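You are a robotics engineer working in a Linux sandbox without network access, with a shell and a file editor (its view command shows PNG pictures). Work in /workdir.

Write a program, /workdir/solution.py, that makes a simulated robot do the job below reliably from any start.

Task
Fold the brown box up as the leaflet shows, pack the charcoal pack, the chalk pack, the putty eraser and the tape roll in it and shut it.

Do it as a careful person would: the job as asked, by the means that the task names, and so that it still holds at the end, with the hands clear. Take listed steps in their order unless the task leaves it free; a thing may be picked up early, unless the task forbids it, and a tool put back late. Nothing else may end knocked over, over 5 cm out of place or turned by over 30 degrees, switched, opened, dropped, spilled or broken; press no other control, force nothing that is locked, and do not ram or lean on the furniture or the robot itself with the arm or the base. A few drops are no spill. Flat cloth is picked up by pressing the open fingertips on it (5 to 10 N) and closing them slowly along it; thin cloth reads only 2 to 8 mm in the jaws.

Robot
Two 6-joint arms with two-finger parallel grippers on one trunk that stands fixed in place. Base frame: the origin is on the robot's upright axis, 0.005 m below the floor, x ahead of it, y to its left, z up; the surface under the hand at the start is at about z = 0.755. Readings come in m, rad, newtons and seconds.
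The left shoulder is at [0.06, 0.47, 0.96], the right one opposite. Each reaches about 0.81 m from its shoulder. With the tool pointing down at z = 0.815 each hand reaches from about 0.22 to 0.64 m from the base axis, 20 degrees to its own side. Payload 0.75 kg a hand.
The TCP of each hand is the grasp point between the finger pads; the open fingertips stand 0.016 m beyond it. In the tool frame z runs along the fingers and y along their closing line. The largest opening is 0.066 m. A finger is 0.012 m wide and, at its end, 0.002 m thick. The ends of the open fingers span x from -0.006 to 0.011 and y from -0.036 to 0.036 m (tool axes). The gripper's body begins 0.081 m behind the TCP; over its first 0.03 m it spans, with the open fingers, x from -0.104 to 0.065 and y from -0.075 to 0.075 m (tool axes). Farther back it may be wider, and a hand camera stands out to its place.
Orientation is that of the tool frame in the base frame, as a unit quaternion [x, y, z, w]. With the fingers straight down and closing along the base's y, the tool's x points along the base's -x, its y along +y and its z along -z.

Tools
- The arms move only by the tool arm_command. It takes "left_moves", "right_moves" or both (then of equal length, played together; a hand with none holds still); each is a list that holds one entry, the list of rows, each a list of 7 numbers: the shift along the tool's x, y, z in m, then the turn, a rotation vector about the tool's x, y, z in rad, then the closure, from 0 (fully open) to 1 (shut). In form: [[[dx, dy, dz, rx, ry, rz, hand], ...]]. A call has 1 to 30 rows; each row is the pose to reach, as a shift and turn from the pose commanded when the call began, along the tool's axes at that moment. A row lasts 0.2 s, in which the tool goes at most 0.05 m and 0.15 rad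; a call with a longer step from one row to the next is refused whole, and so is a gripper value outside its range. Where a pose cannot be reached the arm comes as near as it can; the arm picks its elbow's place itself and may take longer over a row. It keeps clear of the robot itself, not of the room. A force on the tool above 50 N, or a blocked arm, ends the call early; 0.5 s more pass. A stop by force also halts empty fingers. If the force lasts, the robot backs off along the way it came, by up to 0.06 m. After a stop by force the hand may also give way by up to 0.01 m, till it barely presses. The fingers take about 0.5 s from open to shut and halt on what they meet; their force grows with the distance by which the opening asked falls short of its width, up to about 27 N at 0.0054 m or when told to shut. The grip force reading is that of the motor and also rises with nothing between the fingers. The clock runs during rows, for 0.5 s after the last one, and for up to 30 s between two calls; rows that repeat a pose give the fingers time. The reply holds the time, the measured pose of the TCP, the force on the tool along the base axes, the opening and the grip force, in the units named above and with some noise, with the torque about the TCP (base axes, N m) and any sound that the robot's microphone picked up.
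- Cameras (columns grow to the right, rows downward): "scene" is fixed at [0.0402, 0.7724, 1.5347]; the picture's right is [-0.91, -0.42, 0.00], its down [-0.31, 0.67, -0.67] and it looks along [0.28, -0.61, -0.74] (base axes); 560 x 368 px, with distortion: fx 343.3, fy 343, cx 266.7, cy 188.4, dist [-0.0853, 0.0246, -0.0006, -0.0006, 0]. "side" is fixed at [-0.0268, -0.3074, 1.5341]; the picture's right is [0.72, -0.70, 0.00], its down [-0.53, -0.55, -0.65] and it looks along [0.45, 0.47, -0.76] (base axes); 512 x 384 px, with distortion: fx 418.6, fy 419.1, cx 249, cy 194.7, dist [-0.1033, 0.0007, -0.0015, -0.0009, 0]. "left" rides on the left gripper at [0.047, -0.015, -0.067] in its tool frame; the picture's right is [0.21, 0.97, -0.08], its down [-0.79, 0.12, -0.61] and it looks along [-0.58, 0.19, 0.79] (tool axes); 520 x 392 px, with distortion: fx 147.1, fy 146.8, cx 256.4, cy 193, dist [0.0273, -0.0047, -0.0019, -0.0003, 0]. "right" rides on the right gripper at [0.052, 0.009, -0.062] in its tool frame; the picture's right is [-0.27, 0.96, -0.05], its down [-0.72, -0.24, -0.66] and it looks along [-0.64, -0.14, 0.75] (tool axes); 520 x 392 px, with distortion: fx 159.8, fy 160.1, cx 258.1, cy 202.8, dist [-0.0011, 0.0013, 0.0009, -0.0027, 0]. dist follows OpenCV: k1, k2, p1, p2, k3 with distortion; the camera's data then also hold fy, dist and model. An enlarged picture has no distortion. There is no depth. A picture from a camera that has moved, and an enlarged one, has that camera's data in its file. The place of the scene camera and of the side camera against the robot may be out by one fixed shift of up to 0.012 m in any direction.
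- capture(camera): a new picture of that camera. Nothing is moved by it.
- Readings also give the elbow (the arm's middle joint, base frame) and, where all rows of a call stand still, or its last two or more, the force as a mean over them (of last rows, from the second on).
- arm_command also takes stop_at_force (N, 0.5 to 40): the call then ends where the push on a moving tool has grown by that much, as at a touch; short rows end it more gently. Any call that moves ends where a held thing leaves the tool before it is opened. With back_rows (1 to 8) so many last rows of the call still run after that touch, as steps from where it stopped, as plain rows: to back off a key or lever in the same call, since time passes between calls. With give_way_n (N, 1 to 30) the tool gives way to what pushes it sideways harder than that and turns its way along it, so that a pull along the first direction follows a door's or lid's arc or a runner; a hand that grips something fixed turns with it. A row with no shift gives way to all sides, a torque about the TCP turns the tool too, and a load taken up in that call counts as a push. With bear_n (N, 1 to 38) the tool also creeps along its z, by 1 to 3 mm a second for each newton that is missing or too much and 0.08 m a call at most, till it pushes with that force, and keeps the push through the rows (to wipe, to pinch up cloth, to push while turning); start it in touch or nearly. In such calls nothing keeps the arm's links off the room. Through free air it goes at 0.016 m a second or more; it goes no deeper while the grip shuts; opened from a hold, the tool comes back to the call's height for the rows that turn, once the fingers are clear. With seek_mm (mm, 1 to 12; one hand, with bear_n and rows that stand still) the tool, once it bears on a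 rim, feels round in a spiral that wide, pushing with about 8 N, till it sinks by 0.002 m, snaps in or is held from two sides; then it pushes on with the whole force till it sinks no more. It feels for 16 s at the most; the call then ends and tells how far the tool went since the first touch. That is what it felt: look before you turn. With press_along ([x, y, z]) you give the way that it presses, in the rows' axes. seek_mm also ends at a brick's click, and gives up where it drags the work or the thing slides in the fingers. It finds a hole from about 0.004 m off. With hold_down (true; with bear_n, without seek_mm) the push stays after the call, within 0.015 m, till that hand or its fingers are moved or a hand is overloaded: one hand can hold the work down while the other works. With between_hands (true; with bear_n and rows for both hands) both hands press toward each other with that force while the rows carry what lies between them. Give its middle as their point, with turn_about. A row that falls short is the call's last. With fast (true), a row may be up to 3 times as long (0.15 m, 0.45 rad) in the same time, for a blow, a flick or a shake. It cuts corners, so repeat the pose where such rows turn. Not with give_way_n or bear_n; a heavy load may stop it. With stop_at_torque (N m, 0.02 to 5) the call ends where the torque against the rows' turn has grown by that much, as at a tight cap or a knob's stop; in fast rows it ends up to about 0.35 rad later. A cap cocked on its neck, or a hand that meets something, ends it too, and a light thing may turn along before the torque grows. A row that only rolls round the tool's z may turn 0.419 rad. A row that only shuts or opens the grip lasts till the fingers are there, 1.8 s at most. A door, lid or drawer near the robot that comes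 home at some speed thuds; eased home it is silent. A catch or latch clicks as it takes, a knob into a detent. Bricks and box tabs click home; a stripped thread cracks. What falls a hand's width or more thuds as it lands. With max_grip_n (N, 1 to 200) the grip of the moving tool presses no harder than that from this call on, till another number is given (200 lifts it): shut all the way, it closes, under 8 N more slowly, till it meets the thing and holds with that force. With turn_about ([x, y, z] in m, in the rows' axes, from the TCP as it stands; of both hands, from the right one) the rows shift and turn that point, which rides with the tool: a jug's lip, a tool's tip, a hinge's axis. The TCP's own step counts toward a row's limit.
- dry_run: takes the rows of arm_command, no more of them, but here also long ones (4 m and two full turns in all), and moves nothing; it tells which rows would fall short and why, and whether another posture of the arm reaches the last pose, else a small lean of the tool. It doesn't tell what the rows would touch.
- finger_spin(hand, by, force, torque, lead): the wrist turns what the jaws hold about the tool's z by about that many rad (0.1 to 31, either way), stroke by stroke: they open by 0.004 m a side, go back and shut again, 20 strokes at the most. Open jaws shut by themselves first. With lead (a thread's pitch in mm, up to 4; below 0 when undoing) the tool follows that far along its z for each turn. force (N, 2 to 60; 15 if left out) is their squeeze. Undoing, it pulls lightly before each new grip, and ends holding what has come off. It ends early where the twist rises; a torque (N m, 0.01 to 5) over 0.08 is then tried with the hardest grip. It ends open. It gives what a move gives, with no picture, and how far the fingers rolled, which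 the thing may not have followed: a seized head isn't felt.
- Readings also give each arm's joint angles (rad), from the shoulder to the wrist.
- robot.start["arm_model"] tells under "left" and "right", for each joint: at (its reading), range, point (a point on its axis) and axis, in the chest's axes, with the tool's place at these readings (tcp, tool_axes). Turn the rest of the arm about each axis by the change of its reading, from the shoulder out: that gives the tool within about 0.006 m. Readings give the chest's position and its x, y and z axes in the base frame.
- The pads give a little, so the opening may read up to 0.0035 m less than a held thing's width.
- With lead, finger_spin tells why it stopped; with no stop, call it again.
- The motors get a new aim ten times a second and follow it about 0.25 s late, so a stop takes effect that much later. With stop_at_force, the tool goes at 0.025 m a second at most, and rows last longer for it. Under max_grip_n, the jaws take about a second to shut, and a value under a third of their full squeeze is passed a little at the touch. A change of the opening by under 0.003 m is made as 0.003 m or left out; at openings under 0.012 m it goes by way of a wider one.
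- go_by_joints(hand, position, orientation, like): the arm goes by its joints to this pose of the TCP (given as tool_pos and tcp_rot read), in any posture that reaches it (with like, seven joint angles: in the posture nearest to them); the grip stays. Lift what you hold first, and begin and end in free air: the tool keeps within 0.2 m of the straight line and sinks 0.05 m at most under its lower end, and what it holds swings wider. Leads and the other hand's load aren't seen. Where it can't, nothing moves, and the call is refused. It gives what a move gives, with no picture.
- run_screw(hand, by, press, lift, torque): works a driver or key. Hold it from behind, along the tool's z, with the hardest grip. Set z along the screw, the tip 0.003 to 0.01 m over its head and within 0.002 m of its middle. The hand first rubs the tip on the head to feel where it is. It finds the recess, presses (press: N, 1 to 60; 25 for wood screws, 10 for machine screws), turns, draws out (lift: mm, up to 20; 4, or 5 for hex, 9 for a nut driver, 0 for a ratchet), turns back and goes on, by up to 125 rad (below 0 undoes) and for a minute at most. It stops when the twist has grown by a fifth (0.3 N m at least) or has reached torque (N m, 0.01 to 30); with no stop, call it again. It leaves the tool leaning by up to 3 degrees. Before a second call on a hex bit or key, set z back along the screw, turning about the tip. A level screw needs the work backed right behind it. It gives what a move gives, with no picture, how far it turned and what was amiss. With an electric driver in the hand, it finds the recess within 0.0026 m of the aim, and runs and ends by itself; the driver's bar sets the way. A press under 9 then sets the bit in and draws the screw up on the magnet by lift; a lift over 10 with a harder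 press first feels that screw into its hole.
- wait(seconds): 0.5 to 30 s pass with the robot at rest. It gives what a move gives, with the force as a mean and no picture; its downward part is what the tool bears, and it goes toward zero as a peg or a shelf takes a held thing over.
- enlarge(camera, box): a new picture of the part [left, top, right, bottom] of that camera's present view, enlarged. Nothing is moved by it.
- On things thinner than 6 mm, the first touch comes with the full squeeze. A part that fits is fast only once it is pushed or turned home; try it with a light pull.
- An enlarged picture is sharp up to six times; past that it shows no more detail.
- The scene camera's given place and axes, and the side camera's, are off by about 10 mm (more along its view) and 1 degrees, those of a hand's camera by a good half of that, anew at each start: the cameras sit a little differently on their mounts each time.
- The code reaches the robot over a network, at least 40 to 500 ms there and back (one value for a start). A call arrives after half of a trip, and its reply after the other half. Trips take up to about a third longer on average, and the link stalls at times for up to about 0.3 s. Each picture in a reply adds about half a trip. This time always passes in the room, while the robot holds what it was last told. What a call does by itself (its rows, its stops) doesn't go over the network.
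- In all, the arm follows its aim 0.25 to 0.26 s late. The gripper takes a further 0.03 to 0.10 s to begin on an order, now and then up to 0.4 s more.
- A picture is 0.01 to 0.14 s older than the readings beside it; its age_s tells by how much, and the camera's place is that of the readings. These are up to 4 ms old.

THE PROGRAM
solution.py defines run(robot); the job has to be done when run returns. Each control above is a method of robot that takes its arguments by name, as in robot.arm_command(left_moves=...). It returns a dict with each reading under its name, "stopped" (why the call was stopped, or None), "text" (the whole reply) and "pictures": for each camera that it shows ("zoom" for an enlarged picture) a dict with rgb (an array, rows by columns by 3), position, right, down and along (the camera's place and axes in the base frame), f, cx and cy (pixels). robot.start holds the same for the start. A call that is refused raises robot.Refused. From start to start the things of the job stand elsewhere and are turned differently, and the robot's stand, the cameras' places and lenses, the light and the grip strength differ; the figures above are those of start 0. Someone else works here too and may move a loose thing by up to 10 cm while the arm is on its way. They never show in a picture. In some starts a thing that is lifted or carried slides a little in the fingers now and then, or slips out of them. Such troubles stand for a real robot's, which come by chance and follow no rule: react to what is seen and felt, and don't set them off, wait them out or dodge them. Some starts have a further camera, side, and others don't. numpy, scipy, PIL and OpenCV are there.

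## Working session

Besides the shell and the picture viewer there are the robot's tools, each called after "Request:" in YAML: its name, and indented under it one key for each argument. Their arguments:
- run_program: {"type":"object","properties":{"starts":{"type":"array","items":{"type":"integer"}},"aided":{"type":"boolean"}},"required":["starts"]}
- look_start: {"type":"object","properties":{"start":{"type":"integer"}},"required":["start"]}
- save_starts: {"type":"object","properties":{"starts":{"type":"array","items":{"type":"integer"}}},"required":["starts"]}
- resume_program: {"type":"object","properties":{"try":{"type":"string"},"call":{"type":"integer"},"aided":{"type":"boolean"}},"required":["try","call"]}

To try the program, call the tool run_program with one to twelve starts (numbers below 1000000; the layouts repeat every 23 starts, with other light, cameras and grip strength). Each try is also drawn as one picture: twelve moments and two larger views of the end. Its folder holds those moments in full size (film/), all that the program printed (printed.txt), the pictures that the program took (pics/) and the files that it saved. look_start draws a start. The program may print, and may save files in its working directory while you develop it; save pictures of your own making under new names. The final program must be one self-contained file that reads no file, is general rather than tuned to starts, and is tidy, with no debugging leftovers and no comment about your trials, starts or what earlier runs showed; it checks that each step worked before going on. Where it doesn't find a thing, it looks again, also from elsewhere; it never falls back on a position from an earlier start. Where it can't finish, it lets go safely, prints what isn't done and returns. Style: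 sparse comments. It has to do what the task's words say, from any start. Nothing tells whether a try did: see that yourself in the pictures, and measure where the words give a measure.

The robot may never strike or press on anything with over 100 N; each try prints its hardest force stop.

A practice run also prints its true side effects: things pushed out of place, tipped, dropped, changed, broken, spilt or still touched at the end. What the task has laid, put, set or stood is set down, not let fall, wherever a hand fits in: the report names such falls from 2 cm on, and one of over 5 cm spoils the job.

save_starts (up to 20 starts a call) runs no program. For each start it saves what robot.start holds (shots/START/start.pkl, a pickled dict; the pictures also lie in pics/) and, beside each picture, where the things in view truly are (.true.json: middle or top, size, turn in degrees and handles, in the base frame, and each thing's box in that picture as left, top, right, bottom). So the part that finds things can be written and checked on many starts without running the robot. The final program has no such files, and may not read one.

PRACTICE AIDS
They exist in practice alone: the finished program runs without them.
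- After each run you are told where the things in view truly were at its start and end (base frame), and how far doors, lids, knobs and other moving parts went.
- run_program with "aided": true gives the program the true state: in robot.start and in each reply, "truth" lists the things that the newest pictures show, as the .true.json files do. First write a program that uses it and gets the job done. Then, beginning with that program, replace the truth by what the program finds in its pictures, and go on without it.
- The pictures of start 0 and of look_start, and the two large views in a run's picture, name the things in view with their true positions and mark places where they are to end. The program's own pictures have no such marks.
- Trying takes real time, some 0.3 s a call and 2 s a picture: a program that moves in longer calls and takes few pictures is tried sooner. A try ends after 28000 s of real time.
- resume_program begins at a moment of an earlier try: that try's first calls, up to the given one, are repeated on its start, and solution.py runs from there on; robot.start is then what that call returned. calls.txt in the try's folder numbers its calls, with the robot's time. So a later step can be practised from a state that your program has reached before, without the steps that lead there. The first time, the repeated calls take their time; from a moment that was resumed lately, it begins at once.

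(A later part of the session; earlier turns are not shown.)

```bash
cd /workdir && ls && wc -l src/*.py && cat src/ORDER
```

```text
a1.py
a2.py
a3.py
a4.py
a5.py
a6.py
a7.py
a8.py
a9.py
build.py
d2.py
dump.py
fits.pkl
last.sh
layouts.pkl
lib.py
logs.sh
mont.py
off.py
pics
rec.py
rect.py
runs
shots
solution.py
src
src_ctx3
start0
t1.py
t2.py
top.py
v
  203 src/arm.py
  179 src/box.py
  167 src/dev.py
   39 src/e1.py
   14 src/e2.py
   38 src/e3.py
  326 src/job.py
  100 src/kin.py
  159 src/plan.py
  219 src/see.py
   56 src/things.py
 1500 total
kin
box
arm
see
things
plan
job
```

```bash
cd /workdir && cat src/kin.py src/box.py src/arm.py
```

```text
import math
import re
from collections import namedtuple

import cv2
import numpy as np
from scipy import ndimage
from scipy.optimize import least_squares
from scipy.spatial.transform import Rotation

MM = 1e-3
DEG = math.pi / 180
EX, EY, EZ = np.eye(3)


def unit(v):
    return np.asarray(v, float) / np.linalg.norm(v)


def rot(vector):
    return cv2.Rodrigues(np.asarray(vector, float).reshape(3, 1))[0]


def rotvec(R):
    return Rotation.from_matrix(R).as_rotvec()


def pose(R=None, p=(0, 0, 0)):
    T = np.eye(4)
    if R is not None:
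        T[:3, :3] = R
    T[:3, 3] = p
    return T


def inv(T):
    return pose(T[:3, :3].T, -T[:3, :3].T @ T[:3, 3])


def apply(T, points):
    return np.asarray(points, float) @ T[:3, :3].T + T[:3, 3]


def turn_about(point, vector):
    R = rot(vector)
    return pose(R, point - R @ point)


def wrap(angle, period=2 * math.pi):
    return (angle + period / 2) % period - period / 2


def blend(A, B, s):
    return pose(A[:3, :3] @ rot(s * rotvec(A[:3, :3].T @ B[:3, :3])), (1 - s) * A[:3, 3] + s * B[:3, 3])


class Kinematics:
    UPPER, CRANK, FORE, HAND = 0.305853, 0.195953, 0.3, 0.199744
    TOOL = np.array([[0., 0, 1], [0, 1, 0], [-1, 0, 0]])

    def __init__(self, model, chest):
        self.shoulder = np.round(np.add(model['point'][1], chest), 3)
        self.sense = model['axis'][0][2]
        self.low, self.high = np.delete(np.array(model['range']), 2, 0).T

    def chain(self, q):
        s = self.sense
        waist = rot(EZ * s * q[0])
        elbow = self.shoulder + waist @ rot(EY * (q[1] + self.CRANK)) @ EZ * self.UPPER
        fore = waist @ rot(EY * (q[1] + q[2] - math.pi / 2)) @ rot(EX * s * q[3])
        wrist = elbow + fore[:, 0] * self.FORE
        hand = fore @ rot(EY * q[4]) @ rot(EX * s * q[5])
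        axes = np.array([s * EZ, waist[:, 1], waist[:, 1], s * fore[:, 0], fore[:, 1], s * hand[:, 0]])
        points = np.array([self.shoulder, self.shoulder, elbow, wrist, wrist, wrist])
        return pose(hand @ self.TOOL, wrist + hand[:, 0] * self.HAND), axes, points

    def forward(self, q):
        return self.chain(q)[0]

    def jacobian(self, q):
        T, axes, points = self.chain(q)
        return np.vstack([np.cross(axes, T[:3, 3] - points).T, axes.T])

    def inverse(self, T):
        s = self.sense
        d = T[:3, 3] - T[:3, 2] * self.HAND - self.shoulder
        span = np.linalg.norm(d)
        a, b = self.UPPER, self.FORE
        if not 0.05 < span < a + b - 1e-4:
            return None
        heading = math.atan2(d[1], d[0])
        upper = math.atan2(math.hypot(d[0], d[1]), d[2]) - math.acos((a * a + span ** 2 - b * b) / (2 * a * span))
        bend = math.acos((span ** 2 - a * a - b * b) / (2 * a * b))
        W = (rot(EZ * heading) @ rot(EY * (upper + bend - math.pi / 2))).T @ T[:3, :3] @ self.TOOL.T
        return np.array([s * heading, upper - self.CRANK, bend + self.CRANK, s * math.atan2(W[1, 0], -W[2, 0]),
                         math.acos(np.clip(W[0, 0], -1, 1)), s * math.atan2(W[0, 1], W[0, 2])])

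    def margin(self, T):
        q = self.inverse(T)
        return -1.0 if q is None else min((q - self.low).min(), (self.high - q).min(), q[2] - self.CRANK - 0.15, q[4] - 0.15)


class Camera:
    def __init__(self, picture):
        self.rgb = np.ascontiguousarray(picture['rgb'], np.uint8)
        u, _, vt = np.linalg.svd(np.c_[picture['right'], picture['down'], picture['along']])
        self.T = pose(u @ vt, picture['position'])
        self.focal = np.array([picture['f'], picture.get('fy', picture['f'])], float)
        self.centre = np.array([picture['cx'], picture['cy']], float)
        self.dist = np.array(picture.get('dist', np.zeros(5)), float)
        r = np.linspace(0, 2.5, 251)
        slope = np.gradient(r * (1 + self.dist[0] * r ** 2 + self.dist[1] * r ** 4 + self.dist[4] * r ** 6), r)
        self.limit = r[np.argmax(np.r_[slope[:-1] < 0.55, True])] ** 2
        self.log = np.log(cv2.GaussianBlur(self.rgb.astype(np.float32), (0, 0), 0.8) + 25)

    def project(self, points):
        d = (np.asarray(points, float) - self.T[:3, 3]) @ self.T[:3, :3]
        depth = np.maximum(d[..., 2], 1e-4)
        x, y = d[..., 0] / depth, d[..., 1] / depth
        k1, k2, p1, p2, k3 = self.dist
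        r2 = x * x + y * y
        c = np.minimum(r2, self.limit)
        gain = 1 + c * (k1 + c * (k2 + c * k3)) + np.minimum(r2 - c, 1)
        fade = c / np.maximum(r2, 1e-12)
        return np.stack([x * gain + fade * (2 * p1 * x * y + p2 * (r2 + 2 * x * x)),
                         y * gain + fade * (p1 * (r2 + 2 * y * y) + 2 * p2 * x * y)], -1) * self.focal + self.centre

    def edge(self, points, across, along):
        px = self.project(points)
        normal = units(self.project(points + 1e-4 * along) - px)[:, ::-1] * [1, -1]
        return px, normal * np.sign(np.sum(normal * (self.project(points + 1e-4 * across) - px), 1))[:, None]

    def rays(self, px):
        K = np.array([[self.focal[0], 0, self.centre[0]], [0, self.focal[1], self.centre[1]], [0, 0, 1]])
        xy = cv2.undistortPoints(np.asarray(px, float).reshape(-1, 1, 2), K, self.dist).reshape(-1, 2)
        return np.c_[xy, np.ones(len(xy))] @ self.T[:3, :3].T

    def inside(self, px, border=2):
        h, w = self.rgb.shape[:2]
        return (px[..., 0] > border) & (px[..., 1] > border) & (px[..., 0] < w - 1 - border) & (px[..., 1] < h - 1 - border)


def sample(image, px):
    flat = np.clip(px.reshape(-1, px.shape[-2], 2), -1e4, 1e4).astype(np.float32)
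    out = cv2.remap(image, flat[..., 0], flat[..., 1], cv2.INTER_LINEAR, borderMode=cv2.BORDER_REPLICATE)
    return out.reshape(px.shape[:-1] + image.shape[2:])


def mirrored(half):
    return half + [(-u, v) for u, v in half[::-1]]


def die_cut():
    """Panels of the blank in mm: parent, a point on the crease, its axis, outline. u runs across, v toward the lid."""
    panels = {
        'base': (None, (0, 0), EX, mirrored([(91.5, -96.5), (91.5, 96.5)])),
        'front': ('base', (0, -96.5), -EX, mirrored([(93, -141.5), (93, -96.5)])),
        'top': ('front', (0, -141.5), -EX, mirrored([(89, -148.5), (89, -141.5)])),
        'inner': ('top', (0, -148.5), -EX, mirrored([(33.5, -192), (35.5, -195), (65, -195), (67, -192), (86, -192), (89, -148.5)])),
        'back': ('base', (0, 96.5), EX, mirrored([(91.5, 96.5), (91.5, 141.5)])),
        'lid': ('back', (0, 141.5), EX, mirrored([(87.5, 141.5), (87.5, 324)])),
        'flap': ('lid', (0, 324), EX, mirrored([(81.5, 324), (70, 360)])),
    }
    for s in (-1, 1):
        for name, parent, point, axis, outline in (
                ('side', 'base', (91.5, 0), -s * EY, [(91.5, -93.3), (136.5, -93.3), (136.5, 93.3), (91.5, 93.3)]),
                ('front ear', ('side', s), (114, -93.3), -EX, [(95, -151.5), (125, -151.5), (134.5, -131), (134.5, -93.3), (95, -93.3)]),
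                ('back ear', ('side', s), (114, 93.3), EX, [(95, 93.3), (134.5, 93.3), (134.5, 125), (124.5, 145), (95, 145)]),
                ('wing', 'lid', (87.5, 230), -s * EY, [(87.5, 147.5), (96.5, 150), (105.5, 157.5), (114.5, 170), (123.5, 187.5), (123.5, 303), (87.5, 317)])):
            panels[name, s] = (parent, (s * point[0], point[1]), axis, [(s * u, v) for u, v in outline][::s])
    return {k: (p, np.r_[c, 0] * MM, a, np.array(o) * MM) for k, (p, c, a, o) in panels.items()}


PANELS = die_cut()
NAMES = list(PANELS)
HALF_CARD = 1.5 * MM
PANEL_LOW = np.array([np.r_[PANELS[n][3].min(0), -HALF_CARD] for n in NAMES])
PANEL_HIGH = np.array([np.r_[PANELS[n][3].max(0), HALF_CARD] for n in NAMES])
CHART_ORIGIN, CHART_STEP = np.array([-0.16, -0.22]), 0.25 * MM


def panel_chart():
    chart = np.zeros((2400, 1280), np.uint8)
    for i, name in enumerate(NAMES):
        cv2.fillPoly(chart, [np.round((PANELS[name][3] - CHART_ORIGIN) / CHART_STEP).astype(np.int32)], i + 1)
    return chart


CHART = panel_chart()


def panel_at(uv):
    i = np.clip(np.round((uv - CHART_ORIGIN) / CHART_STEP), 0, [1279, 2399]).astype(int)
    return CHART[i[..., 1], i[..., 0]].astype(int) - 1


def panel_edges(spacing=3 * MM):
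    """Points on all edges: panel, place, outward and lengthwise direction, and if the edge is the panel's crease."""
    rows = []
    for i, (parent, _, _, outline) in enumerate(PANELS.values()):
        for a, b in zip(outline, np.roll(outline, -1, 0)):
            along = unit(b - a)
            out = np.array([along[1], -along[0]])
            n = int(np.linalg.norm(b - a) / spacing)
            for p in a + np.outer((np.arange(n) + 0.5) / max(n, 1), b - a):
                beyond = panel_at(p + 0.8 * MM * out)
                if beyond < 0 or NAMES[beyond] == parent:
                    rows.append([i, *p, 0, *out, 0, *along, 0, beyond >= 0])
    rows = np.array(rows)
    return rows[:, 0].astype(int), rows[:, 1:4], rows[:, 4:7], rows[:, 7:10], rows[:, 10] > 0


EDGE_PANEL, EDGE_POINT, EDGE_OUT, EDGE_ALONG, EDGE_CREASE = panel_edges()
Edges = namedtuple('Edges', 'part local px normal backed')


def placed(frames, points):
    return np.einsum('nij,nj->ni', frames[:, :3, :3], points) + frames[:, :3, 3]


def units(vectors):
    return vectors / (np.linalg.norm(vectors, axis=-1, keepdims=True) + 1e-12)


class Box:
    """Pose of the base panel and the angle of each crease in degrees."""

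    def __init__(self, T, angles=None):
        self.T = T
        self.angles = dict.fromkeys(NAMES, 0.0) | (angles or {})

    def bent(self, angles):
        return Box(self.T, self.angles | angles)

    def frames(self):
        out = {None: self.T}
        for name, (parent, point, axis, _) in PANELS.items():
            out[name] = out[parent] @ turn_about(point, axis * self.angles[name] * DEG)
        return np.array([out[n] for n in NAMES])

    def point(self, name, u, v, w=0):
        return apply(self.frames()[NAMES.index(name)], np.array([u, v, w]) * MM)

    def crease(self, name, along=0.0):
        """Frame on a crease: x into the parent panel, z out of its inner face; the panel folds about +y."""
        parent, point, axis, _ = PANELS[name]
        return self.frames()[NAMES.index(parent)] @ pose(np.c_[np.cross(axis, EZ), axis, EZ], point + np.abs(axis) * along * MM)

    def crossings(self, eye, points, frames, level=0.0):
        """Per panel, where the line from the eye through each point meets it: 1 at the point, inf for a miss."""
        R = frames[:, :3, :3]
        origin = np.einsum('pi,pij->pj', eye - frames[:, :3, 3], R)[:, None]
        way = (points - eye) @ R
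        t = (level - origin[..., 2]) / np.where(np.abs(way[..., 2]) < 1e-9, 1e-9, way[..., 2])
        hit = panel_at(origin[..., :2] + t[..., None] * way[..., :2]) == np.arange(len(R))[:, None]
        return np.where(hit & (t > 0), t, np.inf)

    def rims(self, eye, chosen=slice(None)):
        """Edge points that the eye sees: panel, place on it, place in the room, outward step, if card lies behind."""
        frames, part = self.frames(), EDGE_PANEL[chosen]
        F = frames[part]
        P = placed(F, EDGE_POINT[chosen])
        out, along = (np.einsum('nij,nj->ni', F[:, :3, :3], d[chosen]) for d in (EDGE_OUT, EDGE_ALONG))
        across = units(np.cross(P - eye, along))
        across *= np.where(np.sum(across * out, 1) < 0, -1, 1)[:, None]
        own = np.einsum('nji,nj->ni', F[:, :3, :3], across)
        local = EDGE_POINT[chosen] + HALF_CARD * np.where(EDGE_CREASE[chosen, None], own, np.sign(own) * EZ)
        P = placed(F, local)
        probe = P + 0.7 * MM * across
        t = np.minimum(self.crossings(eye, probe, frames, HALF_CARD), self.crossings(eye, probe, frames, -HALF_CARD))
        t[part, np.arange(len(part))] = np.inf
        seen = t.min(0) > 1
        backed = np.isfinite(self.crossings(eye, P[seen] + 6 * MM * across[seen], frames).min(0))
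        return part[seen], local[seen], P[seen], across[seen], along[seen], backed

    def contour(self, cam, chosen=slice(None)):
        part, local, P, across, along, backed = self.rims(cam.T[:3, 3], chosen)
        px, normal = cam.edge(P, across, along)
        return Edges(*(a[cam.inside(px, 6)] for a in (part, local, px, normal, backed)))


class Trouble(Exception):
    pass


class Stopped(Trouble):
    pass


class OutOfReach(Trouble):
    pass


def small(x):
    return pose(rot(x[3:6]), x[:3])


FULL_GAP = 65.9 * MM
TIP = np.array([2.5, 0, 16]) * MM


class Arm:
    """Plans in true poses. Sag and friction of the soft joints are fed forward."""
    SAG = np.array([0, 3.15, 1.8, 17, 12, 0]) * 1e-3
    DRY = np.array([2.9, 9.5, 8, 3.4, 4.6, 4.2]) * 1e-3
    LOADED = np.array([0, 1.4, 0, 0, 0, 0]) * 1e-3
    STIFFNESS = np.array([43, 265, 227, 78, 37, 10.4])

    def __init__(self, name, start):
        self.name = name
        self.kin = Kinematics(start['arm_model'][name], start['chest position'])
        self.offsets, self.mount = np.zeros(6), np.zeros(6)
        self.way, self.trim = np.zeros(6), np.zeros(6)
        self.shoulder_bias, self.preload, self.push = np.zeros(2), np.zeros(6), np.zeros(3)
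        self.command = self.aim = None
        self.take(start)
        self.gap = self.opening

    def take(self, reply):
        n = self.name
        self.read = pose(Rotation.from_quat(reply[n + '_tcp_rot']).as_matrix(), reply[n + '_tool_pos'])
        self.q = np.delete(reply[n + '_joint angles'], 2)
        self.opening = reply[n + '_opening']
        self.force = np.array(reply[n + '_ft_force'])

    def correction(self, q):
        return self.kin.forward(q + self.offsets) @ inv(self.kin.forward(q))

    @property
    def tool(self):
        return self.correction(self.q) @ self.read

    @property
    def goal(self):
        return self.kin.forward(self.aim)

    def blockers(self):
        """Spheres that cover what the arm hides from a camera."""
        T, _, joints = self.kin.chain(self.q + self.offsets)
        hand = [(2.5 - 0.08 * d, f * (self.opening / MM / 2 + 0.3 * d + 1), 16 - d, 5 + 0.28 * d) for d in range(2, 75, 6) for f in (-1, 1)]
        hand = np.array(hand + [(0, y, -100, 30) for y in (-50, 0, 50)] + [(-85, 0, -112, 35), (52, 0, -78, 18), (0, 0, -150, 42)]) * MM
        links = [(*(a + (b - a) * s), 0.045) for a, b in zip(joints[1:3], joints[2:4]) for s in np.linspace(0, 1, 7)]
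        return np.vstack([np.c_[apply(T, hand[:, :3]), hand[:, 3]], links])

    def gravity(self, q):
        T, axes, points = self.kin.chain(q)
        torque = np.zeros(6)
        for mass, p, n in ((0.79, 0.3 * points[1] + 0.7 * points[2], 2), (0.73, 0.38 * points[2] + 0.62 * points[3], 3),
                           (0.75, points[3] + 0.075 * T[:3, 2], 6)):
            torque[:n] += np.sum(np.cross(p - points[:n], -9.81 * mass * EZ) * axes[:n], 1)
        return torque

    def solve(self, T):
        if self.kin.margin(T) <= 0:
            raise OutOfReach(f'the {self.name} hand cannot reach {np.round(T[:3, 3], 3)}')
        return self.kin.inverse(T)

    def step_to(self, q, push):
        dq = (q - self.aim) / (0.0006 + 0.001 * max(np.linalg.norm(push) - 5, 0))
        torque = self.kin.jacobian(q).T @ np.r_[push, np.cross(self.kin.forward(q)[:3, :3] @ TIP, push)]
        preload = torque / self.STIFFNESS
        self.way = np.clip(self.way + dq + (preload - self.preload) / 0.004, -1, 1)
        self.aim, self.preload, self.push = q, preload, push
        g = self.gravity(q)
        lag = self.SAG * g - self.way * (self.DRY + self.LOADED * np.abs(g))
        lag[1] += self.shoulder_bias @ [1, self.way[1]]
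        T = self.kin.forward(q - self.offsets - lag + preload)
        return pose(rot(self.trim[3:]) @ T[:3, :3], T[:3, 3] + self.trim[:3])

    def halted(self):
        q = self.kin.inverse(self.read)
        self.command = self.kin.forward(q - self.SAG * self.gravity(q))

    def error(self):
        goal, tool = self.goal, self.tool
        return np.r_[goal[:3, 3] - tool[:3, 3], rotvec(goal[:3, :3] @ tool[:3, :3].T)]


class Rig:
    def __init__(self, robot):
        self.robot = robot
        self.left, self.right = Arm('left', robot.start), Arm('right', robot.start)
        self.arms = {'left': self.left, 'right': self.right}
        self.heard = ''

    def take(self, reply):
        for arm in self.arms.values():
            arm.take(reply)
        self.heard += reply['text']

    def anchor(self, arm, T):
        reply = self.robot.go_by_joints(hand=arm.name, position=T[:3, 3].tolist(),
                                        orientation=Rotation.from_matrix(T[:3, :3]).as_quat().tolist())
        self.take(reply)
        arm.command, arm.aim = T, arm.q + arm.offsets
        arm.way, arm.trim = np.zeros(6), np.zeros(6)

    def play(self, tracks, **options):
        """tracks: per arm, equally many (joint angles, finger gap, push)."""
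        rows = {arm: [] for arm in tracks}
        last = {arm: arm.command for arm in tracks}
        for steps in zip(*tracks.values()):
            aims = {arm: (arm.step_to(q, push), gap) for arm, (q, gap, push) in zip(tracks, steps)}
            moves = [inv(last[arm]) @ T for arm, (T, _) in aims.items()]
            n = 1 + int(max(max(np.linalg.norm(D[:3, 3]) / 0.048, np.linalg.norm(rotvec(D[:3, :3])) / 0.145) for D in moves))
            for arm, (T, gap) in aims.items():
                rows[arm] += [(blend(last[arm], T, (i + 1) / n), gap) for i in range(n)]
                last[arm] = T
        done, total = 0, len(next(iter(rows.values())))
        while done < total:
            part = range(done, min(done + 30, total))
            moves = {}
            for arm in tracks:
                steps = [(inv(arm.command) @ rows[arm][i][0], rows[arm][i][1]) for i in part]
                moves[arm.name + '_moves'] = [[[*D[:3, 3].tolist(), *rotvec(D[:3, :3]).tolist(), float(np.clip(1 - gap / FULL_GAP, 0, 1))]
                                               for D, gap in steps]]
                arm.command, arm.gap = rows[arm][part[-1]]
            reply = self.robot.arm_command(**moves, **options)
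            self.take(reply)
            if 'out of reach' in reply['text']:
                for arm in tracks:
                    arm.halted()
                raise Stopped('a hand fell short of its path')
            if not reply['stopped']:
                done += len(part)
                continue
            for arm in tracks:
                arm.halted()
            if 'held thing' not in reply['stopped']:
                raise Stopped(reply['stopped'])
            done += int(re.search(r'row (\d+)', reply['stopped']).group(1))
            done = min(done, total - 1)

    def line(self, arm, poses, gap=None, step=10 * MM, rest=0, push=(0, 0, 0)):
        track, A, now, push = [], arm.goal, arm.gap, np.array(push, float)
        gaps = gap if np.ndim(gap) else [arm.gap if gap is None else gap] * len(poses)
        for B, g in zip(poses, gaps):
            D = inv(A) @ B
            n = 1 + int(max(np.linalg.norm(D[:3, 3]) / step, np.linalg.norm(rotvec(D[:3, :3])) / min(0.12, 15 * step)))
            track += [(arm.solve(blend(A, B, (i + 1) / n)), now + (g - now) * (i + 1) / n, push) for i in range(n)]
            A, now = B, g
        return track + track[-1:] * rest

    def move(self, arm, poses, gap=None, step=10 * MM, rest=0, push=(0, 0, 0), **options):
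        self.play({arm: self.line(arm, poses, gap, step, rest, push)}, **options)

    def swing(self, arm, postures, gap=None):
        track, q0 = [], arm.aim
        for q1 in postures:
            shift = np.linalg.norm((arm.kin.forward(q1) - arm.kin.forward(q0))[:3, 3])
            n = 1 + int(max(np.linalg.norm(q1 - q0) / 0.13, shift / 0.035))
            track += [(q0 + (q1 - q0) * (i + 1) / n, arm.gap if gap is None else gap, np.zeros(3)) for i in range(n)]
            q0, swept = q1, abs(q1[1] - q0[1])
        arm.trim = np.zeros(6)
        self.play({arm: track + track[-1:] * 2})
        if swept > 0.05:
            miss = -arm.error()[2] / arm.kin.jacobian(arm.q)[2, 1]
            arm.shoulder_bias += 0.2 * np.clip(miss, -0.008, 0.008) * np.array([1, arm.way[1]])

    def pause(self, arm):
        self.play({arm: [(arm.aim, arm.gap, arm.push)] * 2})

    def nudge(self, arm, twist):
        J = arm.kin.jacobian(arm.aim)
        dq = J.T @ np.linalg.solve(J @ J.T + 1e-5 * np.eye(6), twist)
        arm.way = np.clip(arm.way + dq / 0.0006, -1, 1)
        arm.trim += twist
        self.pause(arm)

    def settle(self, arm, tolerance=0.8 * MM, axes=(1, 1, 1), tries=3):
        for _ in range(tries):
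            e = arm.error()[:3] * axes
            if np.abs(e).max() < tolerance:
                break
            self.nudge(arm, np.r_[np.clip(e, -0.01, 0.01), 0, 0, 0])


def hand_pose(tip, closing, lean=(0, 0, 0), finger=0, gap=0.0):
    """Tool pose with a fingertip (0: their middle) at tip. The jaws close along closing; the wrist leans toward lean by its length."""
    y = unit([closing[0], closing[1], 0])
    R = rot(np.cross(EZ, lean)) @ np.c_[np.cross(y, -EZ), y, -EZ]
    return pose(R, tip - R @ (TIP + EY * finger * gap / 2))
```

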